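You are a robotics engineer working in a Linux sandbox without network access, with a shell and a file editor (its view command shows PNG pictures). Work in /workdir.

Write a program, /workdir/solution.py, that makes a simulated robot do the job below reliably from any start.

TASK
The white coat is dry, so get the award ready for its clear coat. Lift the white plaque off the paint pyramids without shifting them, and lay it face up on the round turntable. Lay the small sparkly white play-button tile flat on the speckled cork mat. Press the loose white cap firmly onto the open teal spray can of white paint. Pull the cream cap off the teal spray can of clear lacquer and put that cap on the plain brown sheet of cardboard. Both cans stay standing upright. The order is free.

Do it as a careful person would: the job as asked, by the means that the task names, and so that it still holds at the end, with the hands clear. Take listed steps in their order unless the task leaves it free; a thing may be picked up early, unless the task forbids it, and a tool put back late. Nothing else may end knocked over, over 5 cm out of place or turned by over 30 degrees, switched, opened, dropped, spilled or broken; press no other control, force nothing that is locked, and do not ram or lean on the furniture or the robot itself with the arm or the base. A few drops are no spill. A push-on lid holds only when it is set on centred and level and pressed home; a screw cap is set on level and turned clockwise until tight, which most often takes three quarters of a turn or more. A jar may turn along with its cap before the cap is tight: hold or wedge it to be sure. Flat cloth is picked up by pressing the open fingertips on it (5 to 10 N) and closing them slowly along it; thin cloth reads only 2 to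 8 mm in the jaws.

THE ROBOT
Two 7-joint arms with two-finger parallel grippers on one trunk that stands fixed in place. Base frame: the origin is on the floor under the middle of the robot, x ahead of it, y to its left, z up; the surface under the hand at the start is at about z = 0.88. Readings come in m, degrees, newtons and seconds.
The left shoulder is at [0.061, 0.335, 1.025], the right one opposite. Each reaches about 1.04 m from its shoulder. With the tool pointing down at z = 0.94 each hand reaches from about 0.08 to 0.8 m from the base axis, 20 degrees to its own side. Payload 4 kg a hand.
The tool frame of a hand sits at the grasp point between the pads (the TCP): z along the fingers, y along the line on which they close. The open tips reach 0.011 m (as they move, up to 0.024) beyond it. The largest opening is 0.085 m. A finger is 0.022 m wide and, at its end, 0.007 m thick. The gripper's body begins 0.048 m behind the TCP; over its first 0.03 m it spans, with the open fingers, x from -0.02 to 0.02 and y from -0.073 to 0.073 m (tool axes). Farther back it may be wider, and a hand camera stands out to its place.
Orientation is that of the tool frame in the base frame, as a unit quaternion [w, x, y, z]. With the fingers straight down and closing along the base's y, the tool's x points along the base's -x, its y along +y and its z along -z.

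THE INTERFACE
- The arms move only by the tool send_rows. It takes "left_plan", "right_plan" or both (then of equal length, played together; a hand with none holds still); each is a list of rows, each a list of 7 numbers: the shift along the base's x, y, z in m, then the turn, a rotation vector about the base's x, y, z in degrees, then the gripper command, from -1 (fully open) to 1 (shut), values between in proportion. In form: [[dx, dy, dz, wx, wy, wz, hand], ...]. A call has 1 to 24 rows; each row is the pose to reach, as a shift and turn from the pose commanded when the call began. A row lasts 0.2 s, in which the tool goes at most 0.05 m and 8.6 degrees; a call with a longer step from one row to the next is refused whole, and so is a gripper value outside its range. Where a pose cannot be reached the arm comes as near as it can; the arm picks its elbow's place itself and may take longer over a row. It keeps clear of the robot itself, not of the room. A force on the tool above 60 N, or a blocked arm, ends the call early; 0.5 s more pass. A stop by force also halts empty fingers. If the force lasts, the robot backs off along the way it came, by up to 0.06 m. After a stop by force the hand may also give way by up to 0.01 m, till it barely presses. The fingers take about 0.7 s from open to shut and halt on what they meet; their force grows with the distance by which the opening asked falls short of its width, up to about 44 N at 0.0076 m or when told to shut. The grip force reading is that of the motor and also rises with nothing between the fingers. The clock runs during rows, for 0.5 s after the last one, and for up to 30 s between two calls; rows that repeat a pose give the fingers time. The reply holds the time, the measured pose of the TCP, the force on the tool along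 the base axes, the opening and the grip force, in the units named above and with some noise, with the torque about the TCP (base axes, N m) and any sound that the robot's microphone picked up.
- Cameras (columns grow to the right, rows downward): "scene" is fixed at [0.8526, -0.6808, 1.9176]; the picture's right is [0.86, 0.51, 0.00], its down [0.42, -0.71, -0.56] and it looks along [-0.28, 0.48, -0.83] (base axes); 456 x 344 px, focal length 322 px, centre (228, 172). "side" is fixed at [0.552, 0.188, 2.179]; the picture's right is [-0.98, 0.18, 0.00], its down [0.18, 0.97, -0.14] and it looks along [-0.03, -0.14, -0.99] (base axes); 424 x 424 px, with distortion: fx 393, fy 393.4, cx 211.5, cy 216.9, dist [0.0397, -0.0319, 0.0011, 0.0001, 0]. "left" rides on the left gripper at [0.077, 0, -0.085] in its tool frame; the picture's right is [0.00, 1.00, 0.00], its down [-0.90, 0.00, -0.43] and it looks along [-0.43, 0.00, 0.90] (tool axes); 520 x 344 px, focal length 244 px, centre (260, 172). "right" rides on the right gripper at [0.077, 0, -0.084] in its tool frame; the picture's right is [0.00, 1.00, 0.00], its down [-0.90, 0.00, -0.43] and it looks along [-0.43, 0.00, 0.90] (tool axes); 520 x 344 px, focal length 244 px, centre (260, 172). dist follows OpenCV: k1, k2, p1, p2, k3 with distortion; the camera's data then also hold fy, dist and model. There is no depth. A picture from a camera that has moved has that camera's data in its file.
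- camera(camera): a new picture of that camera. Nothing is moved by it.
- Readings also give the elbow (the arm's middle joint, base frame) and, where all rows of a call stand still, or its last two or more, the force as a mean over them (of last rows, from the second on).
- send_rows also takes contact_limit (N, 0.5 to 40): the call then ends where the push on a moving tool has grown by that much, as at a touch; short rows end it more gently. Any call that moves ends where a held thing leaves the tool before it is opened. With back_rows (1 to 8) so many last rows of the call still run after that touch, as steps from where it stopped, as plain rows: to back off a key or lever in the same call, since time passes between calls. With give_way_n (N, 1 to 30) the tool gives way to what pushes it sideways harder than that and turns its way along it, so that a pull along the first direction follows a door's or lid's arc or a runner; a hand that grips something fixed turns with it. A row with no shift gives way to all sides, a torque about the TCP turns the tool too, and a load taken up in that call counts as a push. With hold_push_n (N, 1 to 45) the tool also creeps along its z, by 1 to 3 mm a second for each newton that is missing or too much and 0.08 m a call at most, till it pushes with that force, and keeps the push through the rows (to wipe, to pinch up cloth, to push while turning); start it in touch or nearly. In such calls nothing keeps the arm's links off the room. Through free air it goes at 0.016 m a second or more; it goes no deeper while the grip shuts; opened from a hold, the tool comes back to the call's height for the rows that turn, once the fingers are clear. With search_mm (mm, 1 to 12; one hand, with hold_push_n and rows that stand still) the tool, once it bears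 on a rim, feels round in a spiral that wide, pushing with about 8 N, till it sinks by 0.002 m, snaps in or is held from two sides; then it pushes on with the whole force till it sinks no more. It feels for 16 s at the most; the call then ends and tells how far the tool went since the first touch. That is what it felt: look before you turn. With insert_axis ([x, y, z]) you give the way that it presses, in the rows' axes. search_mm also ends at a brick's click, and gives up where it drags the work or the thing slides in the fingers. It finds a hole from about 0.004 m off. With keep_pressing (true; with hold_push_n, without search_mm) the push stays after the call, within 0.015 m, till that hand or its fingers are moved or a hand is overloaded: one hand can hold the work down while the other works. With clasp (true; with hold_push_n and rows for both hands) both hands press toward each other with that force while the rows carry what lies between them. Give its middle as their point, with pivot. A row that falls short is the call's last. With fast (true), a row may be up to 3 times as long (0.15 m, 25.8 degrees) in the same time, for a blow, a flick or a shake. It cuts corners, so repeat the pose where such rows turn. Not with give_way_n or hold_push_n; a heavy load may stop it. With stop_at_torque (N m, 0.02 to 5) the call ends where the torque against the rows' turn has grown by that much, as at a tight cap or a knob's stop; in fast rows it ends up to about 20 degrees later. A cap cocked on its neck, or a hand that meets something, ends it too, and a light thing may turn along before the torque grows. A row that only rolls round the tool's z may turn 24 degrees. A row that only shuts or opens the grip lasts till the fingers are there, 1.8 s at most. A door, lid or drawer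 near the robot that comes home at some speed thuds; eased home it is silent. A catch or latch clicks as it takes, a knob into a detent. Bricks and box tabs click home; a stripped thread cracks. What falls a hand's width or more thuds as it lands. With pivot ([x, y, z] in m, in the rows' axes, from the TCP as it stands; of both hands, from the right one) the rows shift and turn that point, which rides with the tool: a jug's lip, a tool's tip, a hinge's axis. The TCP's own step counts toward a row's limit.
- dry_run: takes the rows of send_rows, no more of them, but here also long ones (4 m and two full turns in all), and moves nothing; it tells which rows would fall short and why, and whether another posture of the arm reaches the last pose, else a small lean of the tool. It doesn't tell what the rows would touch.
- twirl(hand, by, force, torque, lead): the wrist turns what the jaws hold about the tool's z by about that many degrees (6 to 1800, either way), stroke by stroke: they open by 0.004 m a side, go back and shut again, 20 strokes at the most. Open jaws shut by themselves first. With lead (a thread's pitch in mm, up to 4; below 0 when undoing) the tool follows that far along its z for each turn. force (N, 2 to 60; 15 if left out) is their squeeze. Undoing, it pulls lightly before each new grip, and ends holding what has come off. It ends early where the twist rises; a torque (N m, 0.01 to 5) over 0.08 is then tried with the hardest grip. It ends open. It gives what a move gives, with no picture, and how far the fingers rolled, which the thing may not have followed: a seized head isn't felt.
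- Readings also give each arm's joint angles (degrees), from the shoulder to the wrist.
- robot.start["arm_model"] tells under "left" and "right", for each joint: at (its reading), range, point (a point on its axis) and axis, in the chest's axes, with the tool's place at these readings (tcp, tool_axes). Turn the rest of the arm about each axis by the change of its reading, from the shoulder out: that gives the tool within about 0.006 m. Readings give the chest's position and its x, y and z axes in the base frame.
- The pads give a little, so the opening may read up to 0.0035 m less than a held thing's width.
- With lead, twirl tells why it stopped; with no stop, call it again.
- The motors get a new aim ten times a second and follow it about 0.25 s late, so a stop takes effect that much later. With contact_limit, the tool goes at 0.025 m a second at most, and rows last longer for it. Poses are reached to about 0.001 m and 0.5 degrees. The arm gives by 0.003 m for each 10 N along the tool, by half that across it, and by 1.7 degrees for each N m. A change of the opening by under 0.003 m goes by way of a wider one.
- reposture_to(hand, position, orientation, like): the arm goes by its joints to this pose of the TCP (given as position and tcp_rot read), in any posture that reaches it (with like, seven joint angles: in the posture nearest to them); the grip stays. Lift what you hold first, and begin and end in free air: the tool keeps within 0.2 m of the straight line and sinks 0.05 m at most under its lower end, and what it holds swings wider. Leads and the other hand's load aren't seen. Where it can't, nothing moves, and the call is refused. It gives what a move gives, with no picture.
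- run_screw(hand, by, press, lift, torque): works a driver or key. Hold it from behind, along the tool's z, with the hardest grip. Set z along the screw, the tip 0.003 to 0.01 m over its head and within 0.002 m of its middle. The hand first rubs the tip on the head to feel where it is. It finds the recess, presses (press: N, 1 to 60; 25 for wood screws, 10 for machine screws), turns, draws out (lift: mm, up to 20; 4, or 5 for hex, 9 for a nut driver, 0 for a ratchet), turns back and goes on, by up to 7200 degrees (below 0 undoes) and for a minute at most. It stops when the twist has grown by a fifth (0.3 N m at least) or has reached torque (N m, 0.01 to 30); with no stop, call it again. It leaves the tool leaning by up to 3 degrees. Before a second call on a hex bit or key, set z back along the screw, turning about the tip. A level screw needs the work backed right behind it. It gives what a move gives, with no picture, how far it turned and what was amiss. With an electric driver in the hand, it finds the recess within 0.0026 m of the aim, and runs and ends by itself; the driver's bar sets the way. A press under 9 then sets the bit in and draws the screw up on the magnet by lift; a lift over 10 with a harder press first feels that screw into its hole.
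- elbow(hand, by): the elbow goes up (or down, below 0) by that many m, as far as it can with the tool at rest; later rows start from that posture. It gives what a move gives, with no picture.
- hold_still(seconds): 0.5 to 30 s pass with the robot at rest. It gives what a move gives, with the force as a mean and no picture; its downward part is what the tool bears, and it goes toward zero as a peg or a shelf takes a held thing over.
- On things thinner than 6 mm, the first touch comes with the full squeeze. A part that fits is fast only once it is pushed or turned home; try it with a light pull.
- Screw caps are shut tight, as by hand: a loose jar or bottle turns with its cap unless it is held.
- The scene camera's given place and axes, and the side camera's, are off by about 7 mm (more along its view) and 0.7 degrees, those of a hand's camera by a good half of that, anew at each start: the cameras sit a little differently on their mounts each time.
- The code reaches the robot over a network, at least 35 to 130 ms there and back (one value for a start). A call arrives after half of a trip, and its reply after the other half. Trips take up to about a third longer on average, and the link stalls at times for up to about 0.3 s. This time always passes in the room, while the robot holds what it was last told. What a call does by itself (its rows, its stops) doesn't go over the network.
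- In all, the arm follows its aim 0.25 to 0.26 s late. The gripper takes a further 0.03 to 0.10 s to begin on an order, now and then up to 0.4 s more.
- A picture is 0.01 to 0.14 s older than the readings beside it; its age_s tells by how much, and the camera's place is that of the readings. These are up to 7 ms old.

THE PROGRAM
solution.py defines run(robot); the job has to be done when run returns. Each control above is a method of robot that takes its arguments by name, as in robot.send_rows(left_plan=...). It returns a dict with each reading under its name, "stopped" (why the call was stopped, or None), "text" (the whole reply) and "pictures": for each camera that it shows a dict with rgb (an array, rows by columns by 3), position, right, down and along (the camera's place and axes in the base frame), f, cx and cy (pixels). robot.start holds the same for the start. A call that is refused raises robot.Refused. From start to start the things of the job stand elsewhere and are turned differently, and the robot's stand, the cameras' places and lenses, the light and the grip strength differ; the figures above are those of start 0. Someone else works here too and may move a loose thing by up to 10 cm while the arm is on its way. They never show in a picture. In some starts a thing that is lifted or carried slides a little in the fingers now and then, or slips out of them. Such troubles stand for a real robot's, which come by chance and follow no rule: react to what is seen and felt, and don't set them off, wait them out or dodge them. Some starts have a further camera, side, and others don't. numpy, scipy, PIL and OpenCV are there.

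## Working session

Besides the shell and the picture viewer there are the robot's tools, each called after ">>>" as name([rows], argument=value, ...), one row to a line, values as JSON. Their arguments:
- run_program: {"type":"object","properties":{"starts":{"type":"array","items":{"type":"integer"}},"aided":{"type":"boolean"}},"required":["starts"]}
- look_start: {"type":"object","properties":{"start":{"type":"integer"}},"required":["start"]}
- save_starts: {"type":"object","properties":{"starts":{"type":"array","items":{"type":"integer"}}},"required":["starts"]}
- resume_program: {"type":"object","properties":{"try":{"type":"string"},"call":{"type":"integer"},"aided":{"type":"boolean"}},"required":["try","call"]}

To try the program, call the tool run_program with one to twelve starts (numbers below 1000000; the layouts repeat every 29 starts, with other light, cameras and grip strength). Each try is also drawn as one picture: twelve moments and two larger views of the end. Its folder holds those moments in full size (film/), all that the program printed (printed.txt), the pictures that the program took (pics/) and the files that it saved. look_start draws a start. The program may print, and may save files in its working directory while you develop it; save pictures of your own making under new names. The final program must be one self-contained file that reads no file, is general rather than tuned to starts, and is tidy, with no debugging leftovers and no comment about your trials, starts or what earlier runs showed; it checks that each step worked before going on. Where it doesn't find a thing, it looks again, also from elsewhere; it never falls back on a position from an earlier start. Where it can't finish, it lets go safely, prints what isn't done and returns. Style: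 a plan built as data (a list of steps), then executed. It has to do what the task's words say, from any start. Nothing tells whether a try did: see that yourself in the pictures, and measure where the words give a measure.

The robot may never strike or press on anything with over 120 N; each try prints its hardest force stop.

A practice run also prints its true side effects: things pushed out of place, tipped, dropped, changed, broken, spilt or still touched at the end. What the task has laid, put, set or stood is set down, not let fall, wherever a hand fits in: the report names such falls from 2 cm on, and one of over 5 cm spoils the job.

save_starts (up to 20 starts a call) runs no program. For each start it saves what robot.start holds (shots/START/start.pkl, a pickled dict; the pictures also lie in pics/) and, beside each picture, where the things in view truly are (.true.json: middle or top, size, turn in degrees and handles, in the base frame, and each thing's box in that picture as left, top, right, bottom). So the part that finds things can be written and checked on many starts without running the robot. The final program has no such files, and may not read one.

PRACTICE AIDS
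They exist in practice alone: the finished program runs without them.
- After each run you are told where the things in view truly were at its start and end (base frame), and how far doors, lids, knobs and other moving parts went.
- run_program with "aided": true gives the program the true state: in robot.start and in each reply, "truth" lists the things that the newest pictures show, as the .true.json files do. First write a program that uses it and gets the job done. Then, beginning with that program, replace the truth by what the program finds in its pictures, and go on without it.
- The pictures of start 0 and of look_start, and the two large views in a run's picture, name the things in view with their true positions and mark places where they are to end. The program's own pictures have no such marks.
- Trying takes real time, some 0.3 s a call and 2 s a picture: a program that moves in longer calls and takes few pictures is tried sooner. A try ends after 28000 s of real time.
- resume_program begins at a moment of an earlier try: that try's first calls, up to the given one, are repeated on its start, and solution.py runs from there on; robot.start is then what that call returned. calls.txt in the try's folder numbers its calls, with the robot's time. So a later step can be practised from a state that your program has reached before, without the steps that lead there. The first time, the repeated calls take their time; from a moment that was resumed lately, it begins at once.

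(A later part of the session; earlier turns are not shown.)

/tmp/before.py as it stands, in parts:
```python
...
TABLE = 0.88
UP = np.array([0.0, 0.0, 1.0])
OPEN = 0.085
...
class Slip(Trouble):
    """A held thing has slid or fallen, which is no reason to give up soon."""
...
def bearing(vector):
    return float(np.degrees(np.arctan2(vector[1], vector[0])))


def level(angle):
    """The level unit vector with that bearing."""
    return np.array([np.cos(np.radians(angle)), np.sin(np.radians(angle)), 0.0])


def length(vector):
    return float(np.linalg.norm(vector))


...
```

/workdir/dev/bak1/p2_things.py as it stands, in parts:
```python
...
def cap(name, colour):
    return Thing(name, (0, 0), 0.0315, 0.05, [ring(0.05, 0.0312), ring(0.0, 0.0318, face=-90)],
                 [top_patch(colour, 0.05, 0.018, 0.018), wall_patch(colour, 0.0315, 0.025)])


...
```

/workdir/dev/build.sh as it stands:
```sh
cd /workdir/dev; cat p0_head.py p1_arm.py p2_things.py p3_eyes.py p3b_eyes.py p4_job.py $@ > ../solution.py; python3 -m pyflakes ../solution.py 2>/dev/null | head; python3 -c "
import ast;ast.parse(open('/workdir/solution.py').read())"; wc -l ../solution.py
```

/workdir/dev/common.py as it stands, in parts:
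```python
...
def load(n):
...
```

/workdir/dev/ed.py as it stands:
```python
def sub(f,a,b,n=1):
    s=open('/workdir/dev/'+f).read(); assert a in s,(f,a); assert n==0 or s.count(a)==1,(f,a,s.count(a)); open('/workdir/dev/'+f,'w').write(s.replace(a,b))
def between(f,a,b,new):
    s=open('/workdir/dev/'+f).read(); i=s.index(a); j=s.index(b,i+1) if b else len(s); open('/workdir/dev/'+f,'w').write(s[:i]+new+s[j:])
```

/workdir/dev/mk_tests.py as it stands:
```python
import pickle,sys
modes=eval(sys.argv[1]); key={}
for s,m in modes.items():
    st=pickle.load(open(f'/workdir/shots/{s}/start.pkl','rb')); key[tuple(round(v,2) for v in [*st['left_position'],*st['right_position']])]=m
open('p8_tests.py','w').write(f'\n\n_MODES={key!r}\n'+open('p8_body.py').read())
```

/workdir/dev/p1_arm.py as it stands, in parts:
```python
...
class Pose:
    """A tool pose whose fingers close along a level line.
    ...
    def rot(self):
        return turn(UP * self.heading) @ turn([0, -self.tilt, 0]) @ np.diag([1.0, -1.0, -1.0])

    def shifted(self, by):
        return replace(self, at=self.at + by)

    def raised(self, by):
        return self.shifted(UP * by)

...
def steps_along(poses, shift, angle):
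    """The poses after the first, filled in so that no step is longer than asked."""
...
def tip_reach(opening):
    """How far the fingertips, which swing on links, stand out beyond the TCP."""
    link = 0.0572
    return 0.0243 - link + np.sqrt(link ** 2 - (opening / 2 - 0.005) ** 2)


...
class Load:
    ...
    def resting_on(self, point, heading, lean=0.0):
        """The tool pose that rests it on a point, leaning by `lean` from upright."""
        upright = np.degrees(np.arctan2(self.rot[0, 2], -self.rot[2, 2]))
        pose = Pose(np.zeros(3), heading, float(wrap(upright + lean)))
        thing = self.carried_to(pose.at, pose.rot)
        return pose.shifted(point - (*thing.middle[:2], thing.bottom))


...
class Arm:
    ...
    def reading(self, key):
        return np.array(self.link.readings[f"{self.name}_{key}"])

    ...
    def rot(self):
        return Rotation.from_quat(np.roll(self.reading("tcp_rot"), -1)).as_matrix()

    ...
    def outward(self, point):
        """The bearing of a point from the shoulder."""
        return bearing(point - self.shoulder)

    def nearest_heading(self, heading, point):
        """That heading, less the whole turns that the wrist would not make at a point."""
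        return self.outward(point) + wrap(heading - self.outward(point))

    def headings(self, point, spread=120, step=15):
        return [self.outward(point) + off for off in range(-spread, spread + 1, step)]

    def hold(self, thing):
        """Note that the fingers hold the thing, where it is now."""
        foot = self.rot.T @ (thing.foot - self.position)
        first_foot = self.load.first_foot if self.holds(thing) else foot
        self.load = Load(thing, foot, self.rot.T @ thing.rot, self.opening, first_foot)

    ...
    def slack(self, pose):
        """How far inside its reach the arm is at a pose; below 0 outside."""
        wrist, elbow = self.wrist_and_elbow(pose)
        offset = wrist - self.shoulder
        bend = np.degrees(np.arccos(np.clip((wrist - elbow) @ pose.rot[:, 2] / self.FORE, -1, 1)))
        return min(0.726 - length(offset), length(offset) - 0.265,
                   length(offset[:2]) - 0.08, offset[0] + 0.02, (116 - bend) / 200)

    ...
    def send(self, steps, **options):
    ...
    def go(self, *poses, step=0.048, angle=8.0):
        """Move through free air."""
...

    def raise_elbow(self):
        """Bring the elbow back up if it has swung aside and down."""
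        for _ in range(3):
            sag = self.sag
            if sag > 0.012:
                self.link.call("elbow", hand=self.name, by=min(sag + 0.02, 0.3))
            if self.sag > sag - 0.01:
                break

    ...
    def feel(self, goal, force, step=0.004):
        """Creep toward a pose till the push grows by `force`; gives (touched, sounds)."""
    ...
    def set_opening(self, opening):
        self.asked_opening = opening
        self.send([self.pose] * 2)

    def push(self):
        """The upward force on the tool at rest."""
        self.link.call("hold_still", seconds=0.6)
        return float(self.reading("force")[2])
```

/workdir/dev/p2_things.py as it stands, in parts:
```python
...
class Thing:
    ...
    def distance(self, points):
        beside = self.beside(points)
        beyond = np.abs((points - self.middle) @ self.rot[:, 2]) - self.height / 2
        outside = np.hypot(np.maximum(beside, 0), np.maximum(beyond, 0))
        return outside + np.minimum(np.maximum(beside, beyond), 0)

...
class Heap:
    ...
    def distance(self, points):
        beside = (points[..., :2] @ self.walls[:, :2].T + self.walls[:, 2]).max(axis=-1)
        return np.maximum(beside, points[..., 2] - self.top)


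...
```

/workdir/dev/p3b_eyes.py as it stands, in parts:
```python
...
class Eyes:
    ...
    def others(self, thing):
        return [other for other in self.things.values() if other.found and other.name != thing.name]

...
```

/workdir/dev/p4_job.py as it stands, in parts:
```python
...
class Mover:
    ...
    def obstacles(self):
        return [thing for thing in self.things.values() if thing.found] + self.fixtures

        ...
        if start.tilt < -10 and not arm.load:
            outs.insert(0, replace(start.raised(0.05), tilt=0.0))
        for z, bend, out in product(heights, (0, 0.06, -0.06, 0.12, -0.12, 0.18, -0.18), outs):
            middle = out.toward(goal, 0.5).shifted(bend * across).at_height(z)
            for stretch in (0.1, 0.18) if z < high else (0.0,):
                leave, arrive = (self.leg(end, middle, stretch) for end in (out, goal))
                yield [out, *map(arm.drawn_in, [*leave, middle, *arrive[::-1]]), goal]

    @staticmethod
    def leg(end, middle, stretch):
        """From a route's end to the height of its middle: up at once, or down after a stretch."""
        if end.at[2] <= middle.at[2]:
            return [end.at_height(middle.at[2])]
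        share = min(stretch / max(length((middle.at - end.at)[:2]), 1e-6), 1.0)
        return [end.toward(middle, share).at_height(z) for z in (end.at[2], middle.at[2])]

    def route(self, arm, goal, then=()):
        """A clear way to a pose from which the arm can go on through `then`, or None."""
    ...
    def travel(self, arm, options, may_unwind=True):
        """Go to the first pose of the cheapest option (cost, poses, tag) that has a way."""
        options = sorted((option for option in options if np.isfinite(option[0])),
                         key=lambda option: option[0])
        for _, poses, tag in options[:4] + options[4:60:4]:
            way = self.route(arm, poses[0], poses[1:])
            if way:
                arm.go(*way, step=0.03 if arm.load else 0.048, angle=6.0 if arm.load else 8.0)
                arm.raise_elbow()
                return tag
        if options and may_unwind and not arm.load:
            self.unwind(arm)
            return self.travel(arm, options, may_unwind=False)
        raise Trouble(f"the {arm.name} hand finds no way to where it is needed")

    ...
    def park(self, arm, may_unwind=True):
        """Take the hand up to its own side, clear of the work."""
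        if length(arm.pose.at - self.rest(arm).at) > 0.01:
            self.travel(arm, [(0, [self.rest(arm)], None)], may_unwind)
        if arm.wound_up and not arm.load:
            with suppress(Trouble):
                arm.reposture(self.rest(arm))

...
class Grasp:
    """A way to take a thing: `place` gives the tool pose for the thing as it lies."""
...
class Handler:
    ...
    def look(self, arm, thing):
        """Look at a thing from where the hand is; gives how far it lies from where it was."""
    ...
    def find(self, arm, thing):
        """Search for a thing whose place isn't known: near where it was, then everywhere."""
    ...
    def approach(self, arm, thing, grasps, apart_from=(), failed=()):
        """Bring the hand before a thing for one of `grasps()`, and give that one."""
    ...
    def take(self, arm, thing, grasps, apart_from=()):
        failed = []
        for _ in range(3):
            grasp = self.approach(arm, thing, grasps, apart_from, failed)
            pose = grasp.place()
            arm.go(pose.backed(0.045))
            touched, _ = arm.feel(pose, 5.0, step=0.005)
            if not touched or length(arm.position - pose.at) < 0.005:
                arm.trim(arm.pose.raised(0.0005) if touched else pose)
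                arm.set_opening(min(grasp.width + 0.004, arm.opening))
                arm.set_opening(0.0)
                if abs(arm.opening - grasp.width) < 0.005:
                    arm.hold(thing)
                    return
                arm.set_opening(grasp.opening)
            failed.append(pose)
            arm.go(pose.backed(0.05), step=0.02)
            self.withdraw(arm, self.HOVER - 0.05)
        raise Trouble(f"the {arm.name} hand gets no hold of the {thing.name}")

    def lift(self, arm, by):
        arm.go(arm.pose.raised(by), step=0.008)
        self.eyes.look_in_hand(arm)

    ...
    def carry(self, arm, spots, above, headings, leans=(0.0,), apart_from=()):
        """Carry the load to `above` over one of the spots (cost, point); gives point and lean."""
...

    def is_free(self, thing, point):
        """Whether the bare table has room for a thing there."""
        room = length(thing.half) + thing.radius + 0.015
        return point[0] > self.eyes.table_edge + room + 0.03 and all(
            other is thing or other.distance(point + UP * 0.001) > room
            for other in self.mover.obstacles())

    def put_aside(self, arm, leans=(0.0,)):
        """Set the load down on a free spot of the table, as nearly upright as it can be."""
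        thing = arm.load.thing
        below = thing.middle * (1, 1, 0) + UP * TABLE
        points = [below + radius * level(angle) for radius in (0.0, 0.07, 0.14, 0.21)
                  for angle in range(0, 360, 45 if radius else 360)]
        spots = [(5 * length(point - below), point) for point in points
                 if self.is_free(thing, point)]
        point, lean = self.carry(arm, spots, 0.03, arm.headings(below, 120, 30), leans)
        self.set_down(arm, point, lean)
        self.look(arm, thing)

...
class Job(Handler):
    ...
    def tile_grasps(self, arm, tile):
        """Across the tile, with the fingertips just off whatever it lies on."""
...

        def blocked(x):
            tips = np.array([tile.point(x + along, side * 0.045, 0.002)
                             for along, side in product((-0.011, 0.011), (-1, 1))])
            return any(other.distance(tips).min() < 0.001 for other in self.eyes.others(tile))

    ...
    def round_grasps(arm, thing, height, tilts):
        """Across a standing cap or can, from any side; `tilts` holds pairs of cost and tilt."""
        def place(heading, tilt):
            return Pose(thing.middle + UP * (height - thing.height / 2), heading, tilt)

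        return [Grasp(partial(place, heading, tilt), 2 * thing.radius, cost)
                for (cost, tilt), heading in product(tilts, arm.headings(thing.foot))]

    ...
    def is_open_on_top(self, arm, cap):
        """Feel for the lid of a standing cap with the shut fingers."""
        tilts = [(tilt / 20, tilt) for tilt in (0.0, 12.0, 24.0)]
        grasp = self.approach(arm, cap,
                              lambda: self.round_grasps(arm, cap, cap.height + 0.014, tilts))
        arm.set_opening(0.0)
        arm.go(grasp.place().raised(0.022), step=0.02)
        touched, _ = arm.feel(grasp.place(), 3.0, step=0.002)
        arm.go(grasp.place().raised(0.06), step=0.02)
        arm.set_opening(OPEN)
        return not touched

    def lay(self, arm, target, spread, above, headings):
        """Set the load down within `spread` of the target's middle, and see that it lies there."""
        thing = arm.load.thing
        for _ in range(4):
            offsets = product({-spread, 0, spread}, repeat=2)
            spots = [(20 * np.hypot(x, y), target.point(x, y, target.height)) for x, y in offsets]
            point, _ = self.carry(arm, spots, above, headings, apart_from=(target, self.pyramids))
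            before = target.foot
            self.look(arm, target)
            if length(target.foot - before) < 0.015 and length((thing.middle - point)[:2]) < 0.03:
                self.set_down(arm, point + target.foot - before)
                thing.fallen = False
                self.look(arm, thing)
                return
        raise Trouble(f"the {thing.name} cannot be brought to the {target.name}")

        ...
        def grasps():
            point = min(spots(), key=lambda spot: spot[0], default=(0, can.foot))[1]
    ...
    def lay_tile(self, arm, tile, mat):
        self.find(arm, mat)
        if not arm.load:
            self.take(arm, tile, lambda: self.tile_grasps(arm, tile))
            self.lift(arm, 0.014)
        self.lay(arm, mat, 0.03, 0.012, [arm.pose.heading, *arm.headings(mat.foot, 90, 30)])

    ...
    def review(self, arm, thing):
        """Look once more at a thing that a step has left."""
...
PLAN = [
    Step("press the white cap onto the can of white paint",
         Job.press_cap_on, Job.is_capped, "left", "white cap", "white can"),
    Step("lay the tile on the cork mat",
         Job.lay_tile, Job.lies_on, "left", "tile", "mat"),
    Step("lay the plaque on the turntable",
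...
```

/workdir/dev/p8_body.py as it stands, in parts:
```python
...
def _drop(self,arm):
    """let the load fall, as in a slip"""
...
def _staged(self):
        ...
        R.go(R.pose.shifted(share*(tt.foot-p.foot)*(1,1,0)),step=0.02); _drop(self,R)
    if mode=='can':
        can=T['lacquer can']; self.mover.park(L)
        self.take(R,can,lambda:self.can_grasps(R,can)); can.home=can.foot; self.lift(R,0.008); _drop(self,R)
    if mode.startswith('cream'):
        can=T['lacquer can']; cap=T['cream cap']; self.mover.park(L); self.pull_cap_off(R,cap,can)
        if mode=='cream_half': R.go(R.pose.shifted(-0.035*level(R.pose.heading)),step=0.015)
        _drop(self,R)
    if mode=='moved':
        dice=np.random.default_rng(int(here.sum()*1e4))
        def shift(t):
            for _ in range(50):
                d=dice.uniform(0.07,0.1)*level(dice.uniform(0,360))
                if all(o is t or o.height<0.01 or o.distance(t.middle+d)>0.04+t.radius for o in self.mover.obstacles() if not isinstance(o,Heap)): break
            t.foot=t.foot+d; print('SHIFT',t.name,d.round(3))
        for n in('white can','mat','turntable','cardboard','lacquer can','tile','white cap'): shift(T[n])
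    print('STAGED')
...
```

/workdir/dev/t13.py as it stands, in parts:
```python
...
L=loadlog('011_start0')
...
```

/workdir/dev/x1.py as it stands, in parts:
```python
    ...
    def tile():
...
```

```bash
cd /workdir/dev; python3 - <<'E'
from ed import *
# --- Arm
sub('p1_arm.py','''    def raise_elbow(self):''','''    def follow(self, way):
        """Go along a route.  A can, which rides just over the table, is watched for a touch."""
        thing = self.load and self.load.thing
        if not isinstance(thing, Can):
            self.go(*way, step=0.03 if thing else 0.048, angle=6.0 if thing else 8.0)
        elif any(self.feel(pose, 4.0, step=0.005)[0] for pose in way):
            thing.foot = thing.foot - UP * min(thing.bottom - TABLE, 0.025)
            self.hold(thing)
            raise Slip(f"the {thing.name} has slid down onto the table")

    def raise_elbow(self):''')
sub('p1_arm.py','''    def push(self):''','''    def grip(self, width):
        """Shut the fingers by stages, unless they ride up on something; gives whether they hold."""
        for opening in (min(width + 0.004, self.opening), width - 0.011):
            self.set_opening(opening)
            if self.reading("force") @ self.rot[:, 2] < -5.5:
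                return False
        if abs(self.opening - width) > 0.005:
            return False
        self.set_opening(0.0)
        return True

    def draw(self, by):
        """Slide the fingertips along a level way, pressing lightly on what is under them."""
        self.send(steps_along([self.pose, self.pose.shifted(by)], 0.005, 1.0), hold_push_n=3.0)
        self.pose = replace(self.pose, at=self.position)

    def push(self):''')
# --- Mover
sub('p4_job.py','''                arm.go(*way, step=0.03 if arm.load else 0.048, angle=6.0 if arm.load else 8.0)
''','''                arm.follow(way)
''')
# --- take
sub('p4_job.py','''                arm.set_opening(min(grasp.width + 0.004, arm.opening))
                arm.set_opening(0.0)
                if abs(arm.opening - grasp.width) < 0.005:
''','''                if arm.grip(grasp.width):
''')
sub('p4_job.py','''    def lift(self, arm, by):''','''    def probe(self, arm, thing, grasps):
        """Lower the shut fingertips toward one of `grasps()`; gives whether they touch."""
        grasp = self.approach(arm, thing, grasps)
        arm.set_opening(0.0)
        arm.go(grasp.place().raised(0.022), step=0.02)
        return arm.feel(grasp.place(), 3.0, step=0.002)[0]

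    @staticmethod
    def end_probe(arm):
        arm.go(arm.pose.raised(0.06), step=0.02)
        arm.set_opening(OPEN)

    def lift(self, arm, by):''')
between('p4_job.py','    def is_free(self','    def put_aside','''    def room_at(self, thing, point):
        """How far the table is bare round a point, but for that thing."""
        gaps = [other.distance(point + UP * 0.001) for other in self.mover.obstacles()
                if other is not thing]
        return min([*gaps, point[0] - self.eyes.table_edge - 0.03])

    def is_free(self, thing, point):
        return self.room_at(thing, point) > length(thing.half) + thing.radius + 0.015

''')
between('p4_job.py','        def blocked(x):','    @staticmethod\n    def round_grasps','''        def has_room(x):
            tips = np.array([tile.point(x + along, side * out, 0.002) for along, side, out
                             in product((-0.013, 0.013), (-1, 1), (0.033, 0.052))])
            return all(other.distance(tips).min() > 0.0005 for other in self.eyes.others(tile))

        return [Grasp(partial(place, x, flip, tilt), width, 40 * abs(x) + tilt / 8)
                for x, flip, tilt in product((0, -0.025, 0.025), (0, 180), (0, 10)) if has_room(x)]

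''')
between('p4_job.py','        grasp = self.approach(arm, cap,\n','    def lay(self','''        touched = self.probe(arm, cap,
                             lambda: self.round_grasps(arm, cap, cap.height + 0.014, tilts))
        self.end_probe(arm)
        return not touched

    def draw_clear(self, arm, tile):
        """Draw the tile, under the fingertips, to where the fingers have room beside it."""
        def room(way):
            point = tile.foot * (1, 1, 0) + UP * TABLE + 0.07 * way
            reach = arm.slack(Pose(point + UP * 0.02, arm.outward(point), 0.0))
            return min(self.room_at(tile, point), 0.06 + reach)

        def place(heading):
            return Pose(tile.foot + 0.02 * way + UP * (tip_reach(0.0) - 0.001), heading, 0.0)

        way = max((level(angle) for angle in range(0, 360, 15)), key=room)
        touched = self.probe(arm, tile, lambda: [Grasp(partial(place, heading), 0.0, 0.0)
                                                 for heading in arm.headings(tile.foot)])
        if touched:
            arm.draw(0.07 * way)
            tile.foot = tile.foot + 0.07 * way
        self.end_probe(arm)
        self.look(arm, tile)

''')
sub('p4_job.py','''            self.take(arm, tile, lambda: self.tile_grasps(arm, tile))
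            self.lift(arm, 0.014)''','''            self.find(arm, tile)
            try:
                self.take(arm, tile, lambda: self.tile_grasps(arm, tile))
            except Trouble:
                self.review(arm, mat)
                self.draw_clear(arm, tile)
                self.take(arm, tile, lambda: self.tile_grasps(arm, tile))
            self.lift(arm, 0.014)''')
sub('p8_body.py','''    if mode=='moved':''','''    if mode.startswith('edge'):
        over,ang,side=map(float,mode.split(':')[1:]); t=T['tile']; m=T['mat']; self.mover.park(R)
        PLAN[:]=[s for s in PLAN if s.thing=='tile']
        self.take(L,t,lambda:self.tile_grasps(L,t)); self.lift(L,0.014)
        n=min((level(m.yaw+90*k) for k in range(4)),key=lambda v:-v@level(side))
        reach=0.0326*abs(np.cos(np.radians(ang)))+0.045*abs(np.sin(np.radians(ang)))
        half=abs(n@m.rot[:,0])*m.half[0]+abs(n@m.rot[:,1])*m.half[1]
        pt=m.point(z=m.height)+n*(half+reach-over)
        hs=[L.nearest_heading(bearing(n)+90+ang+f,pt) for f in(0,180)]
        self.carry(L,[(0,pt)],0.012,hs,apart_from=(m,)); L.go(L.load.resting_on(pt,L.pose.heading).raised(0.003)); _drop(self,L)
    if mode=='moved':''')
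E
python3 mk_tests.py "{0:'edge:0.003:0:-90',1:'edge:0.015:0:-90',2:'edge:0.028:0:-90',3:'edge:-0.006:0:-90',4:'edge:0.02:30:-90',5:'edge:0.03:90:-90',6:'edge:0.012:0:0',7:'edge:0.035:60:-90',8:'edge:0.031:10:-90',9:'edge:0.04:0:-90',10:'edge:0.008:-20:-90',11:'edge:0.042:90:-90'}"; sh build.sh p8_tests.py p9_log.py; awk 'length>100' p[0-4]*.py | grep -v truth | head
```

```text
2025 ../solution.py
NAMES={'painted plaque':'plaque','turntable plate':'turntable','opal play button':'tile','cork mat':'mat','white paint spray can':'white can','lacquer spray can':'lacquer can','cardboard scrap':'cardboard'}
            elif t['name']=='spray can cap' and thing.name.endswith('cap') and (t['centre'][1]>-0.05)==(thing.name=='white cap'): best=t
```

```bash
cd /workdir/dev; python3 - <<'E'
from ed import *
sub('p4_job.py','(tip_reach(0.0) - 0.001)','(tip_reach(0.0) + 0.002)')
E
sh build.sh p8_tests.py p9_log.py
```

```text
2025 ../solution.py
```

>>> run_program(starts=[0,1,2,3,4,5,6,7,8,9,10,11], aided=true)

```text
start 0: the program ran to its end; ended at 881 s after 350 calls; force stops 0; side effects: opal button on the floor; opal button was dropped, not set down; picture: runs/023_start0/film.png
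truly, at the start (base frame, m): painted plaque middle [0.589, -0.023, 0.936], turned -90.0 degrees; turntable top [0.46, -0.25, 0.909], turned -90.0 degrees; opal play button middle [0.39, 0.07, 0.883], turned -90.0 degrees; cork mat top [0.437, 0.451, 0.885], turned 84.0 degrees; white paint spray can middle [0.705, 0.265, 0.97], turned -105.0 degrees; lacquer spray can middle [0.848, -0.271, 0.97], turned 62.0 degrees; cardboard scrap middle [0.433, -0.489, 0.881], turned 158.0 degrees; turntable plate middle [0.46, -0.25, 0.902], turned to 0.0 degrees (shut 0.0, open 360.0); paint pyramid middle [0.543, -0.085, 0.903], turned -79.0 degrees; spray can cap middle [0.44, 0.2, 0.905], turned -90.0 degrees; paint pyramid middle [0.526, 0.02, 0.903], turned -91.0 degrees; paint pyramid middle [0.667, -0.084, 0.903], turned -82.0 degrees; white paint nozzle middle [0.705, 0.265, 1.072], slid to -0.0 (shut 0.0, open 0.003); used tape loop middle [0.621, -0.284, 0.888], turned -95.0 degrees; paint pyramid middle [0.648, 0.03, 0.903], turned -52.0 degrees
truly, at the end (base frame, m): painted plaque middle [0.589, -0.023, 0.936], turned -90.0 degrees; turntable top [0.46, -0.25, 0.909], turned -90.0 degrees; opal play button middle [0.218, 0.567, 0.003], turned 68.0 degrees; cork mat top [0.437, 0.451, 0.885], turned 84.0 degrees; white paint spray can middle [0.705, 0.265, 0.97], turned -105.0 degrees; lacquer spray can middle [0.848, -0.271, 0.97], turned 62.0 degrees; cardboard scrap middle [0.433, -0.489, 0.881], turned 158.0 degrees; cork mat middle [0.437, 0.451, 0.882], turned 85.0 degrees; mixing cup middle [0.625, 0.565, 0.908], turned -90.0 degrees
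truly, parts that move: turntable plate turns from 0 (shut) to 360 (open) degrees: 0 at the start, 0 to 0 on the way, 0 at the end; white paint nozzle slides from 0 (shut) to 3 (open) mm: -0 at the start, -0 to -0 on the way, -0 at the end; glue gun switch slides from 0 (shut) to 8 (open) mm: 0 at the start, 0 to 0 on the way, 0 at the end
MODE edge:0.003:0:-90
Trouble: the tile has slipped from the fingers.
Trouble: the tile is not to be found.
Trouble: the tile is not to be found.
Trouble: the tile is not to be found.
Trouble: the tile is not to be found.
Trouble: the tile is not to be found.
Trouble: the left hand finds no way to where it is needed.
NOT DONE: lay the tile on the cork mat

start 1: the program ran to its end; ended at 207 s after 126 calls; force stops 0; side effects: none; picture: runs/023_start1/film.png
truly, at the start (base frame, m): painted plaque middle [0.539, 0.027, 0.936], turned -90.0 degrees; turntable top [0.41, -0.2, 0.909], turned -90.0 degrees; opal play button middle [0.374, 0.151, 0.883], turned 101.0 degrees; cork mat top [0.411, 0.504, 0.885], turned 0.0 degrees; white paint spray can middle [0.618, 0.269, 0.97], turned -99.0 degrees; lacquer spray can middle [0.668, -0.277, 0.97], turned -1.0 degrees; cardboard scrap middle [0.489, -0.617, 0.881], turned -70.0 degrees; spray can cap middle [0.39, 0.25, 0.905], turned -90.0 degrees; turntable plate middle [0.41, -0.2, 0.902], turned to 0.0 degrees (shut 0.0, open 360.0); paint pyramid middle [0.493, -0.035, 0.903], turned -79.0 degrees; paint pyramid middle [0.476, 0.07, 0.903], turned -91.0 degrees; white paint nozzle middle [0.618, 0.269, 1.072], slid to -0.0 (shut 0.0, open 0.003); paint pyramid middle [0.617, -0.034, 0.903], turned -82.0 degrees; spray can cap middle [0.668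, -0.277, 1.061], turned -1.0 degrees; used tape loop middle [0.571, -0.234, 0.888], turned -95.0 degrees; paint pyramid middle [0.598, 0.08, 0.903], turned -52.0 degrees
truly, at the end (base frame, m): painted plaque middle [0.539, 0.027, 0.936], turned -90.0 degrees; turntable top [0.41, -0.2, 0.909], turned -90.0 degrees; opal play button middle [0.41, 0.504, 0.888], turned 178.0 degrees; cork mat top [0.411, 0.504, 0.885], turned 0.0 degrees; white paint spray can middle [0.618, 0.269, 0.97], turned -99.0 degrees; lacquer spray can middle [0.668, -0.277, 0.97], turned -1.0 degrees; cardboard scrap middle [0.489, -0.617, 0.881], turned -70.0 degrees; cork mat middle [0.411, 0.504, 0.882], turned 2.0 degrees; mixing cup middle [0.575, 0.615, 0.908], turned -90.0 degrees
truly, parts that move: turntable plate turns from 0 (shut) to 360 (open) degrees: 0 at the start, 0 to 0 on the way, 0 at the end; white paint nozzle slides from 0 (shut) to 3 (open) mm: -0 at the start, -0 to -0 on the way, -0 at the end
MODE edge:0.015:0:-90
STAGED

start 2: the program ran to its end; ended at 241 s after 136 calls; force stops 0; side effects: opal button was dropped, not set down; opal play button was let fall 14 cm into its place; picture: runs/023_start2/film.png
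truly, at the start (base frame, m): painted plaque middle [0.539, -0.023, 0.936], turned -90.0 degrees; turntable top [0.41, -0.25, 0.909], turned -90.0 degrees; opal play button middle [0.361, 0.097, 0.883], turned 7.0 degrees; cork mat top [0.499, 0.366, 0.885], turned -89.0 degrees; white paint spray can middle [0.751, 0.115, 0.97], turned 95.0 degrees; lacquer spray can middle [0.794, -0.326, 0.97], turned 172.0 degrees; cardboard scrap middle [0.435, -0.563, 0.881], turned 114.0 degrees; turntable plate middle [0.41, -0.25, 0.902], turned to 0.0 degrees (shut 0.0, open 360.0); spray can cap middle [0.39, 0.2, 0.905], turned -90.0 degrees; paint pyramid middle [0.476, 0.02, 0.903], turned -91.0 degrees; paint pyramid middle [0.493, -0.085, 0.903], turned -79.0 degrees; used tape loop middle [0.571, -0.283, 0.888], turned -95.0 degrees; paint pyramid middle [0.598, 0.03, 0.903], turned -52.0 degrees; paint pyramid middle [0.617, -0.084, 0.903], turned -82.0 degrees; white paint nozzle middle [0.751, 0.115, 1.072], slid to -0.0 (shut 0.0, open 0.003); cork mat middle [0.499, 0.366, 0.882], turned -87.0 degrees
truly, at the end (base frame, m): painted plaque middle [0.539, -0.023, 0.936], turned -90.0 degrees; turntable top [0.41, -0.25, 0.909], turned -90.0 degrees; opal play button middle [0.501, 0.366, 0.888], turned 9.0 degrees; cork mat top [0.499, 0.366, 0.885], turned -89.0 degrees; white paint spray can middle [0.751, 0.115, 0.97], turned 95.0 degrees; lacquer spray can middle [0.794, -0.326, 0.97], turned 172.0 degrees; cardboard scrap middle [0.435, -0.563, 0.881], turned 114.0 degrees; mixing cup middle [0.575, 0.565, 0.908], turned -90.0 degrees; cork mat middle [0.499, 0.366, 0.882], turned -87.0 degrees
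truly, parts that move: turntable plate turns from 0 (shut) to 360 (open) degrees: 0 at the start, 0 to 0 on the way, 0 at the end; white paint nozzle slides from 0 (shut) to 3 (open) mm: -0 at the start, -0 to -0 on the way, -0 at the end; glue gun switch slides from 0 (shut) to 8 (open) mm: 0 at the start, 0 to 0 on the way, 0 at the end; glue gun trigger slides from 0 (shut) to 10 (open) mm: -0 at the start, -0 to -0 on the way, -0 at the end
MODE edge:0.028:0:-90
Trouble: the tile has slipped from the fingers.
Trouble: the tile has slipped from the fingers.
Trouble: the tile has slipped from the fingers.

start 3: the program ran to its end; ended at 160 s after 88 calls; force stops 0; side effects: none; picture: runs/023_start3/film.png
truly, at the start (base frame, m): painted plaque middle [0.539, -0.023, 0.936], turned -90.0 degrees; turntable top [0.41, -0.25, 0.909], turned -90.0 degrees; opal play button middle [0.524, 0.139, 0.883], turned 6.0 degrees; cork mat top [0.407, 0.429, 0.885], turned -86.0 degrees; white paint spray can middle [0.624, 0.298, 0.97], turned 25.0 degrees; lacquer spray can middle [0.762, -0.325, 0.97], turned 71.0 degrees; cardboard scrap middle [0.511, -0.533, 0.881], turned 15.0 degrees; white paint nozzle middle [0.624, 0.298, 1.072], slid to -0.0 (shut 0.0, open 0.003); spray can cap middle [0.39, 0.2, 0.905], turned -90.0 degrees; paint pyramid middle [0.493, -0.085, 0.903], turned -79.0 degrees; cork mat middle [0.407, 0.429, 0.882], turned -84.0 degrees; paint pyramid middle [0.476, 0.02, 0.903], turned -91.0 degrees; turntable plate middle [0.41, -0.25, 0.902], turned to 0.0 degrees (shut 0.0, open 360.0); paint pyramid middle [0.617, -0.084, 0.903], turned -82.0 degrees; paint pyramid middle [0.598, 0.03, 0.903], turned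 -52.0 degrees; used tape loop middle [0.571, -0.284, 0.888], turned -95.0 degrees
truly, at the end (base frame, m): painted plaque middle [0.539, -0.023, 0.936], turned -90.0 degrees; turntable top [0.41, -0.25, 0.909], turned -90.0 degrees; opal play button middle [0.407, 0.428, 0.888], turned -3.0 degrees; cork mat top [0.407, 0.429, 0.885], turned -86.0 degrees; white paint spray can middle [0.624, 0.298, 0.97], turned 25.0 degrees; lacquer spray can middle [0.762, -0.325, 0.97], turned 71.0 degrees; cardboard scrap middle [0.511, -0.533, 0.881], turned 15.0 degrees; cork mat middle [0.407, 0.429, 0.882], turned -84.0 degrees; mixing cup middle [0.575, 0.565, 0.908], turned -90.0 degrees
truly, parts that move: white paint nozzle slides from 0 (shut) to 3 (open) mm: -0 at the start, -0 to -0 on the way, -0 at the end; turntable plate turns from 0 (shut) to 360 (open) degrees: 0 at the start, 0 to 0 on the way, 0 at the end; glue gun switch slides from 0 (shut) to 8 (open) mm: 0 at the start, 0 to 0 on the way, 0 at the end
MODE edge:-0.006:0:-90
Trouble: the left hand finds no way to where it is needed.
Trouble: the tile has slipped from the fingers.

start 4: the program ran to its end; ended at 163 s after 98 calls; force stops 0; side effects: none; picture: runs/023_start4/film.png
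truly, at the start (base frame, m): painted plaque middle [0.489, -0.023, 0.936], turned -90.0 degrees; turntable top [0.36, -0.25, 0.909], turned -90.0 degrees; opal play button middle [0.256, 0.071, 0.883], turned 6.0 degrees; cork mat top [0.335, 0.466, 0.885], turned 179.0 degrees; white paint spray can middle [0.521, 0.37, 0.97], turned -6.0 degrees; lacquer spray can middle [0.524, -0.46, 0.97], turned 41.0 degrees; cardboard scrap middle [0.363, -0.486, 0.881], turned -90.0 degrees; paint pyramid middle [0.443, -0.085, 0.903], turned -79.0 degrees; paint pyramid middle [0.426, 0.02, 0.903], turned -91.0 degrees; white paint nozzle middle [0.521, 0.37, 1.072], slid to -0.0 (shut 0.0, open 0.003); turntable plate middle [0.36, -0.25, 0.902], turned to 0.0 degrees (shut 0.0, open 360.0); spray can cap middle [0.34, 0.2, 0.905], turned -90.0 degrees; paint pyramid middle [0.567, -0.084, 0.903], turned -82.0 degrees; paint pyramid middle [0.548, 0.03, 0.903], turned -52.0 degrees; used tape loop middle [0.521, -0.284, 0.888], turned -95.0 degrees; spray can cap middle [0.524, -0.46, 1.061], turned 41.0 degrees
truly, at the end (base frame, m): painted plaque middle [0.489, -0.023, 0.936], turned -90.0 degrees; turntable top [0.36, -0.25, 0.909], turned -90.0 degrees; opal play button middle [0.336, 0.466, 0.888], turned 31.0 degrees; cork mat top [0.335, 0.466, 0.885], turned 179.0 degrees; white paint spray can middle [0.521, 0.37, 0.97], turned -6.0 degrees; lacquer spray can middle [0.524, -0.46, 0.97], turned 41.0 degrees; cardboard scrap middle [0.363, -0.486, 0.881], turned -90.0 degrees; spray can cap middle [0.524, -0.46, 1.061], turned 41.0 degrees; white paint nozzle middle [0.521, 0.37, 1.072], slid to -0.0 (shut 0.0, open 0.003); cork mat middle [0.335, 0.466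, 0.882], turned -180.0 degrees; mixing cup middle [0.525, 0.565, 0.908], turned -90.0 degrees; resin mould middle [0.54, 0.725, 0.888], turned -90.0 degrees
truly, parts that move: white paint nozzle slides from 0 (shut) to 3 (open) mm: -0 at the start, -0 to -0 on the way, -0 at the end; turntable plate turns from 0 (shut) to 360 (open) degrees: 0 at the start, 0 to 0 on the way, 0 at the end; glue gun switch slides from 0 (shut) to 8 (open) mm: 0 at the start, 0 to 0 on the way, 0 at the end; glue gun trigger slides from 0 (shut) to 10 (open) mm: -0 at the start, -0 to -0 on the way, -0 at the end
MODE edge:0.02:30:-90
STAGED

start 5: the program ran to its end; ended at 93 s after 51 calls; force stops 0; side effects: none; picture: runs/023_start5/film.png
truly, at the start (base frame, m): painted plaque middle [0.589, -0.023, 0.936], turned -90.0 degrees; turntable top [0.46, -0.25, 0.909], turned -90.0 degrees; opal play button middle [0.415, 0.094, 0.883], turned -166.0 degrees; cork mat top [0.502, 0.391, 0.885], turned 82.0 degrees; white paint spray can middle [0.714, 0.286, 0.97], turned -20.0 degrees; lacquer spray can middle [0.707, -0.197, 0.97], turned 76.0 degrees; cardboard scrap middle [0.404, -0.549, 0.881], turned 0.0 degrees; spray can cap middle [0.44, 0.2, 0.905], turned -90.0 degrees; paint pyramid middle [0.543, -0.085, 0.903], turned -79.0 degrees; turntable plate middle [0.46, -0.25, 0.902], turned to 0.0 degrees (shut 0.0, open 360.0); paint pyramid middle [0.526, 0.02, 0.903], turned -91.0 degrees; white paint nozzle middle [0.714, 0.286, 1.072], slid to -0.0 (shut 0.0, open 0.003); cork mat middle [0.502, 0.391, 0.882], turned 83.0 degrees; spray can cap middle [0.707, -0.197, 1.061], turned 76.0 degrees; paint pyramid middle [0.667, -0.084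, 0.903], turned -82.0 degrees; paint pyramid middle [0.648, 0.03, 0.903], turned -52.0 degrees
truly, at the end (base frame, m): painted plaque middle [0.589, -0.023, 0.936], turned -90.0 degrees; turntable top [0.46, -0.25, 0.909], turned -90.0 degrees; opal play button middle [0.5, 0.39, 0.888], turned -166.0 degrees; cork mat top [0.502, 0.391, 0.885], turned 82.0 degrees; white paint spray can middle [0.714, 0.286, 0.97], turned -20.0 degrees; lacquer spray can middle [0.707, -0.197, 0.97], turned 76.0 degrees; cardboard scrap middle [0.404, -0.549, 0.881], turned 0.0 degrees; cork mat middle [0.502, 0.391, 0.882], turned 83.0 degrees; mixing cup middle [0.625, 0.565, 0.908], turned -90.0 degrees
truly, parts that move: turntable plate turns from 0 (shut) to 360 (open) degrees: 0 at the start, 0 to 0 on the way, 0 at the end; white paint nozzle slides from 0 (shut) to 3 (open) mm: -0 at the start, -0 to -0 on the way, -0 at the end; glue gun trigger slides from 0 (shut) to 10 (open) mm: -0 at the start, -0 to -0 on the way, -0 at the end
MODE edge:0.03:90:-90
Trouble: the left hand finds no way to where it is needed.

start 6: the program ran to its end; ended at 182 s after 115 calls; force stops 0; side effects: none; picture: runs/023_start6/film.png
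truly, at the start (base frame, m): painted plaque middle [0.539, -0.023, 0.936], turned -90.0 degrees; turntable top [0.41, -0.25, 0.909], turned -90.0 degrees; opal play button middle [0.327, 0.074, 0.883], turned 89.0 degrees; cork mat top [0.382, 0.48, 0.885], turned -109.0 degrees; white paint spray can middle [0.509, 0.218, 0.97], turned 86.0 degrees; lacquer spray can middle [0.741, -0.218, 0.97], turned -177.0 degrees; cardboard scrap middle [0.439, -0.612, 0.881], turned -58.0 degrees; white paint nozzle middle [0.509, 0.218, 1.072], slid to -0.0 (shut 0.0, open 0.003); spray can cap middle [0.39, 0.2, 0.905], turned -90.0 degrees; turntable plate middle [0.41, -0.25, 0.902], turned to 0.0 degrees (shut 0.0, open 360.0); paint pyramid middle [0.493, -0.085, 0.903], turned -79.0 degrees; paint pyramid middle [0.476, 0.02, 0.903], turned -91.0 degrees; paint pyramid middle [0.617, -0.084, 0.903], turned -82.0 degrees; used tape loop middle [0.571, -0.284, 0.888], turned -95.0 degrees; paint pyramid middle [0.598, 0.03, 0.903], turned -52.0 degrees; spray can cap middle [0.741, -0.218, 1.061], turned -177.0 degrees
truly, at the end (base frame, m): painted plaque middle [0.539, -0.023, 0.936], turned -90.0 degrees; turntable top [0.41, -0.25, 0.909], turned -90.0 degrees; opal play button middle [0.382, 0.479, 0.888], turned 73.0 degrees; cork mat top [0.382, 0.48, 0.885], turned -109.0 degrees; white paint spray can middle [0.509, 0.218, 0.97], turned 86.0 degrees; lacquer spray can middle [0.741, -0.218, 0.97], turned -177.0 degrees; cardboard scrap middle [0.439, -0.612, 0.881], turned -58.0 degrees; cork mat middle [0.382, 0.48, 0.882], turned -107.0 degrees; mixing cup middle [0.575, 0.565, 0.908], turned -90.0 degrees
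truly, parts that move: white paint nozzle slides from 0 (shut) to 3 (open) mm: -0 at the start, -0 to -0 on the way, -0 at the end; turntable plate turns from 0 (shut) to 360 (open) degrees: 0 at the start, 0 to 0 on the way, 0 at the end; glue gun switch slides from 0 (shut) to 8 (open) mm: 0 at the start, 0 to 0 on the way, 0 at the end; glue gun trigger slides from 0 (shut) to 10 (open) mm: -0 at the start, -0 to -0 on the way, -0 at the end
MODE edge:0.012:0:0
STAGED

start 7: the program ran to its end; ended at 142 s after 84 calls; force stops 0; side effects: none; picture: runs/023_start7/film.png
truly, at the start (base frame, m): painted plaque middle [0.439, 0.077, 0.936], turned -90.0 degrees; turntable top [0.31, -0.15, 0.909], turned -90.0 degrees; opal play button middle [0.218, 0.197, 0.883], turned 109.0 degrees; cork mat top [0.28, 0.533, 0.885], turned 115.0 degrees; white paint spray can middle [0.629, 0.357, 0.97], turned 108.0 degrees; lacquer spray can middle [0.502, -0.479, 0.97], turned 161.0 degrees; cardboard scrap middle [0.306, -0.467, 0.881], turned 98.0 degrees; turntable plate middle [0.31, -0.15, 0.902], turned to 0.0 degrees (shut 0.0, open 360.0); paint pyramid middle [0.393, 0.015, 0.903], turned -79.0 degrees; spray can cap middle [0.29, 0.3, 0.905], turned -90.0 degrees; paint pyramid middle [0.376, 0.12, 0.903], turned -91.0 degrees; used tape loop middle [0.471, -0.183, 0.888], turned -95.0 degrees; paint pyramid middle [0.517, 0.016, 0.903], turned -82.0 degrees; paint pyramid middle [0.498, 0.13, 0.903], turned -52.0 degrees; spray can cap middle [0.502, -0.479, 1.061], turned 161.0 degrees
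truly, at the end (base frame, m): painted plaque middle [0.439, 0.077, 0.936], turned -90.0 degrees; turntable top [0.31, -0.15, 0.909], turned -90.0 degrees; opal play button middle [0.28, 0.532, 0.888], turned 87.0 degrees; cork mat top [0.28, 0.533, 0.885], turned 115.0 degrees; white paint spray can middle [0.629, 0.357, 0.97], turned 108.0 degrees; lacquer spray can middle [0.502, -0.479, 0.97], turned 161.0 degrees; cardboard scrap middle [0.306, -0.467, 0.881], turned 98.0 degrees; spray can cap middle [0.502, -0.479, 1.061], turned 161.0 degrees; cork mat middle [0.28, 0.533, 0.882], turned 117.0 degrees; mixing cup middle [0.475, 0.665, 0.908], turned -90.0 degrees; spray can cap middle [0.29, 0.3, 0.905], turned -90.0 degrees; resin mould middle [0.49, 0.825, 0.888], turned -90.0 degrees; grey primer spray can middle [0.235, -0.95, 0.97], turned -75.0 degrees; hot glue gun middle [0.624, 0.715, 0.949], turned -180.0 degrees; glue gun trigger middle [0.629, 0.715, 0.935], slid to -0.0 (shut 0.0, open 0.01)
truly, parts that move: turntable plate turns from 0 (shut) to 360 (open) degrees: 0 at the start, 0 to 0 on the way, 0 at the end; white paint nozzle slides from 0 (shut) to 3 (open) mm: -0 at the start, -0 to -0 on the way, -0 at the end; glue gun switch slides from 0 (shut) to 8 (open) mm: 0 at the start, 0 to 0 on the way, 0 at the end; glue gun trigger slides from 0 (shut) to 10 (open) mm: -0 at the start, -0 to -0 on the way, -0 at the end
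MODE edge:0.035:60:-90
STAGED

start 8: the program ran to its end; ended at 197 s after 132 calls; force stops 0; side effects: none; picture: runs/023_start8/film.png
truly, at the start (base frame, m): painted plaque middle [0.589, -0.073, 0.936], turned -90.0 degrees; turntable top [0.46, -0.3, 0.909], turned -90.0 degrees; opal play button middle [0.349, 0.082, 0.883], turned 78.0 degrees; cork mat top [0.442, 0.577, 0.885], turned 77.0 degrees; white paint spray can middle [0.57, 0.199, 0.97], turned -74.0 degrees; lacquer spray can middle [0.784, -0.495, 0.97], turned 54.0 degrees; cardboard scrap middle [0.506, -0.534, 0.881], turned 98.0 degrees; white paint nozzle middle [0.57, 0.199, 1.072], slid to -0.0 (shut 0.0, open 0.003); spray can cap middle [0.44, 0.15, 0.905], turned -90.0 degrees; turntable plate middle [0.46, -0.3, 0.902], turned to 0.0 degrees (shut 0.0, open 360.0); paint pyramid middle [0.543, -0.135, 0.903], turned -79.0 degrees; paint pyramid middle [0.526, -0.03, 0.903], turned -91.0 degrees; paint pyramid middle [0.648, -0.02, 0.903], turned -52.0 degrees; paint pyramid middle [0.667, -0.134, 0.903], turned -82.0 degrees
truly, at the end (base frame, m): painted plaque middle [0.589, -0.073, 0.936], turned -90.0 degrees; turntable top [0.46, -0.3, 0.909], turned -90.0 degrees; opal play button middle [0.438, 0.573, 0.888], turned 168.0 degrees; cork mat top [0.44, 0.574, 0.885], turned 78.0 degrees; white paint spray can middle [0.57, 0.199, 0.97], turned -74.0 degrees; lacquer spray can middle [0.784, -0.495, 0.97], turned 54.0 degrees; cardboard scrap middle [0.506, -0.534, 0.881], turned 98.0 degrees; cork mat middle [0.44, 0.574, 0.882], turned 80.0 degrees
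truly, parts that move: white paint nozzle slides from 0 (shut) to 3 (open) mm: -0 at the start, -0 to -0 on the way, -0 at the end; turntable plate turns from 0 (shut) to 360 (open) degrees: 0 at the start, 0 to 0 on the way, 0 at the end
MODE edge:0.031:10:-90
STAGED

start 9: the program ran to its end; ended at 144 s after 84 calls; force stops 0; side effects: none; picture: runs/023_start9/film.png
truly, at the start (base frame, m): painted plaque middle [0.439, -0.023, 0.936], turned -90.0 degrees; turntable top [0.31, -0.25, 0.909], turned -90.0 degrees; opal play button middle [0.264, 0.076, 0.883], turned -19.0 degrees; cork mat top [0.297, 0.496, 0.885], turned 165.0 degrees; white paint spray can middle [0.541, 0.322, 0.97], turned -37.0 degrees; lacquer spray can middle [0.668, -0.545, 0.97], turned -171.0 degrees; cardboard scrap middle [0.339, -0.596, 0.881], turned 175.0 degrees; white paint nozzle middle [0.541, 0.322, 1.072], slid to -0.0 (shut 0.0, open 0.003); spray can cap middle [0.29, 0.2, 0.905], turned -90.0 degrees; paint pyramid middle [0.393, -0.085, 0.903], turned -79.0 degrees; turntable plate middle [0.31, -0.25, 0.902], turned to 0.0 degrees (shut 0.0, open 360.0); paint pyramid middle [0.376, 0.02, 0.903], turned -91.0 degrees; paint pyramid middle [0.498, 0.03, 0.903], turned -52.0 degrees; paint pyramid middle [0.517, -0.084, 0.903], turned -82.0 degrees; used tape loop middle [0.471, -0.284, 0.888], turned -95.0 degrees; cork mat middle [0.297, 0.496, 0.882], turned 166.0 degrees
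truly, at the end (base frame, m): painted plaque middle [0.439, -0.023, 0.936], turned -90.0 degrees; turntable top [0.31, -0.25, 0.909], turned -90.0 degrees; opal play button middle [0.295, 0.496, 0.888], turned -13.0 degrees; cork mat top [0.297, 0.496, 0.885], turned 165.0 degrees; white paint spray can middle [0.541, 0.322, 0.97], turned -37.0 degrees; lacquer spray can middle [0.668, -0.545, 0.97], turned -171.0 degrees; cardboard scrap middle [0.339, -0.596, 0.881], turned 175.0 degrees; cork mat middle [0.297, 0.496, 0.882], turned 166.0 degrees; mixing cup middle [0.475, 0.565, 0.908], turned -90.0 degrees; resin mould middle [0.49, 0.725, 0.888], turned -90.0 degrees; spray can cap middle [0.668, -0.545, 1.061], turned -171.0 degrees; lid middle [0.65, 0.735, 1.008], turned -80.0 degrees; hot glue gun middle [0.625, 0.615, 0.949], turned 180.0 degrees
truly, parts that move: white paint nozzle slides from 0 (shut) to 3 (open) mm: -0 at the start, -0 to -0 on the way, -0 at the end; turntable plate turns from 0 (shut) to 360 (open) degrees: 0 at the start, 0 to 0 on the way, 0 at the end; glue gun switch slides from 0 (shut) to 8 (open) mm: 0 at the start, 0 to 0 on the way, 0 at the end; glue gun trigger slides from 0 (shut) to 10 (open) mm: -0 at the start, -0 to -0 on the way, -0 at the end
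MODE edge:0.04:0:-90
STAGED

start 10: the program ran to its end; ended at 97 s after 51 calls; force stops 0; side effects: none; picture: runs/023_start10/film.png
truly, at the start (base frame, m): painted plaque middle [0.489, -0.023, 0.936], turned -90.0 degrees; turntable top [0.36, -0.25, 0.909], turned -90.0 degrees; opal play button middle [0.33, 0.092, 0.883], turned 114.0 degrees; cork mat top [0.347, 0.389, 0.885], turned 5.0 degrees; white paint spray can middle [0.538, 0.161, 0.97], turned -158.0 degrees; lacquer spray can middle [0.605, -0.595, 0.97], turned -138.0 degrees; cardboard scrap middle [0.33, -0.523, 0.881], turned 39.0 degrees; white paint nozzle middle [0.538, 0.161, 1.072], slid to -0.0 (shut 0.0, open 0.003); turntable plate middle [0.36, -0.25, 0.902], turned to 0.0 degrees (shut 0.0, open 360.0); spray can cap middle [0.34, 0.2, 0.905], turned -90.0 degrees; paint pyramid middle [0.426, 0.02, 0.903], turned -91.0 degrees; paint pyramid middle [0.443, -0.085, 0.903], turned -79.0 degrees; used tape loop middle [0.521, -0.284, 0.888], turned -95.0 degrees; paint pyramid middle [0.548, 0.03, 0.903], turned -52.0 degrees; paint pyramid middle [0.567, -0.084, 0.903], turned -82.0 degrees; cork mat middle [0.347, 0.389, 0.882], turned 6.0 degrees
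truly, at the end (base frame, m): painted plaque middle [0.489, -0.023, 0.936], turned -90.0 degrees; turntable top [0.36, -0.25, 0.909], turned -90.0 degrees; opal play button middle [0.348, 0.39, 0.888], turned 114.0 degrees; cork mat top [0.347, 0.389, 0.885], turned 5.0 degrees; white paint spray can middle [0.538, 0.161, 0.97], turned -158.0 degrees; lacquer spray can middle [0.605, -0.595, 0.97], turned -138.0 degrees; cardboard scrap middle [0.33, -0.523, 0.881], turned 39.0 degrees; spray can cap middle [0.605, -0.595, 1.061], turned -138.0 degrees; mixing cup middle [0.525, 0.565, 0.908], turned -90.0 degrees; cork mat middle [0.347, 0.389, 0.882], turned 6.0 degrees; resin mould middle [0.54, 0.725, 0.888], turned -90.0 degrees
truly, parts that move: white paint nozzle slides from 0 (shut) to 3 (open) mm: -0 at the start, -0 to -0 on the way, -0 at the end; turntable plate turns from 0 (shut) to 360 (open) degrees: 0 at the start, 0 to 0 on the way, 0 at the end; glue gun switch slides from 0 (shut) to 8 (open) mm: 0 at the start, 0 to 0 on the way, 0 at the end
MODE edge:0.008:-20:-90
Trouble: the left hand finds no way to where it is needed.

start 11: the program ran to its end; ended at 167 s after 96 calls; force stops 0; side effects: none; picture: runs/023_start11/film.png
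truly, at the start (base frame, m): painted plaque middle [0.589, 0.027, 0.936], turned -90.0 degrees; turntable top [0.46, -0.2, 0.909], turned -90.0 degrees; opal play button middle [0.39, 0.12, 0.883], turned -90.0 degrees; cork mat top [0.446, 0.509, 0.885], turned 91.0 degrees; white paint spray can middle [0.62, 0.454, 0.97], turned -72.0 degrees; lacquer spray can middle [0.664, -0.312, 0.97], turned -107.0 degrees; cardboard scrap middle [0.474, -0.488, 0.881], turned -75.0 degrees; spray can cap middle [0.44, 0.25, 0.905], turned -90.0 degrees; turntable plate middle [0.46, -0.2, 0.902], turned to 0.0 degrees (shut 0.0, open 360.0); paint pyramid middle [0.543, -0.035, 0.903], turned -79.0 degrees; paint pyramid middle [0.526, 0.07, 0.903], turned -91.0 degrees; white paint nozzle middle [0.62, 0.454, 1.072], slid to -0.0 (shut 0.0, open 0.003); spray can cap middle [0.664, -0.312, 1.061], turned -107.0 degrees; paint pyramid middle [0.648, 0.08, 0.903], turned -52.0 degrees; used tape loop middle [0.621, -0.234, 0.888], turned -95.0 degrees; paint pyramid middle [0.667, -0.034, 0.903], turned -82.0 degrees
truly, at the end (base frame, m): painted plaque middle [0.589, 0.027, 0.936], turned -90.0 degrees; turntable top [0.46, -0.2, 0.909], turned -90.0 degrees; opal play button middle [0.446, 0.511, 0.888], turned -91.0 degrees; cork mat top [0.446, 0.509, 0.885], turned 91.0 degrees; white paint spray can middle [0.62, 0.454, 0.97], turned -72.0 degrees; lacquer spray can middle [0.664, -0.312, 0.97], turned -107.0 degrees; cardboard scrap middle [0.474, -0.488, 0.881], turned -75.0 degrees; cork mat middle [0.446, 0.509, 0.882], turned 92.0 degrees; white paint nozzle middle [0.62, 0.454, 1.072], slid to -0.0 (shut 0.0, open 0.003); mixing cup middle [0.625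, 0.615, 0.908], turned -90.0 degrees
truly, parts that move: turntable plate turns from 0 (shut) to 360 (open) degrees: 0 at the start, 0 to 0 on the way, 0 at the end; white paint nozzle slides from 0 (shut) to 3 (open) mm: -0 at the start, -0 to -0 on the way, -0 at the end; glue gun trigger slides from 0 (shut) to 10 (open) mm: -0 at the start, -0 to -0 on the way, -0 at the end; glue gun switch slides from 0 (shut) to 8 (open) mm: 0 at the start, 0 to 0 on the way, 0 at the end
MODE edge:0.042:90:-90
Trouble: the tile has slipped from the fingers.
```

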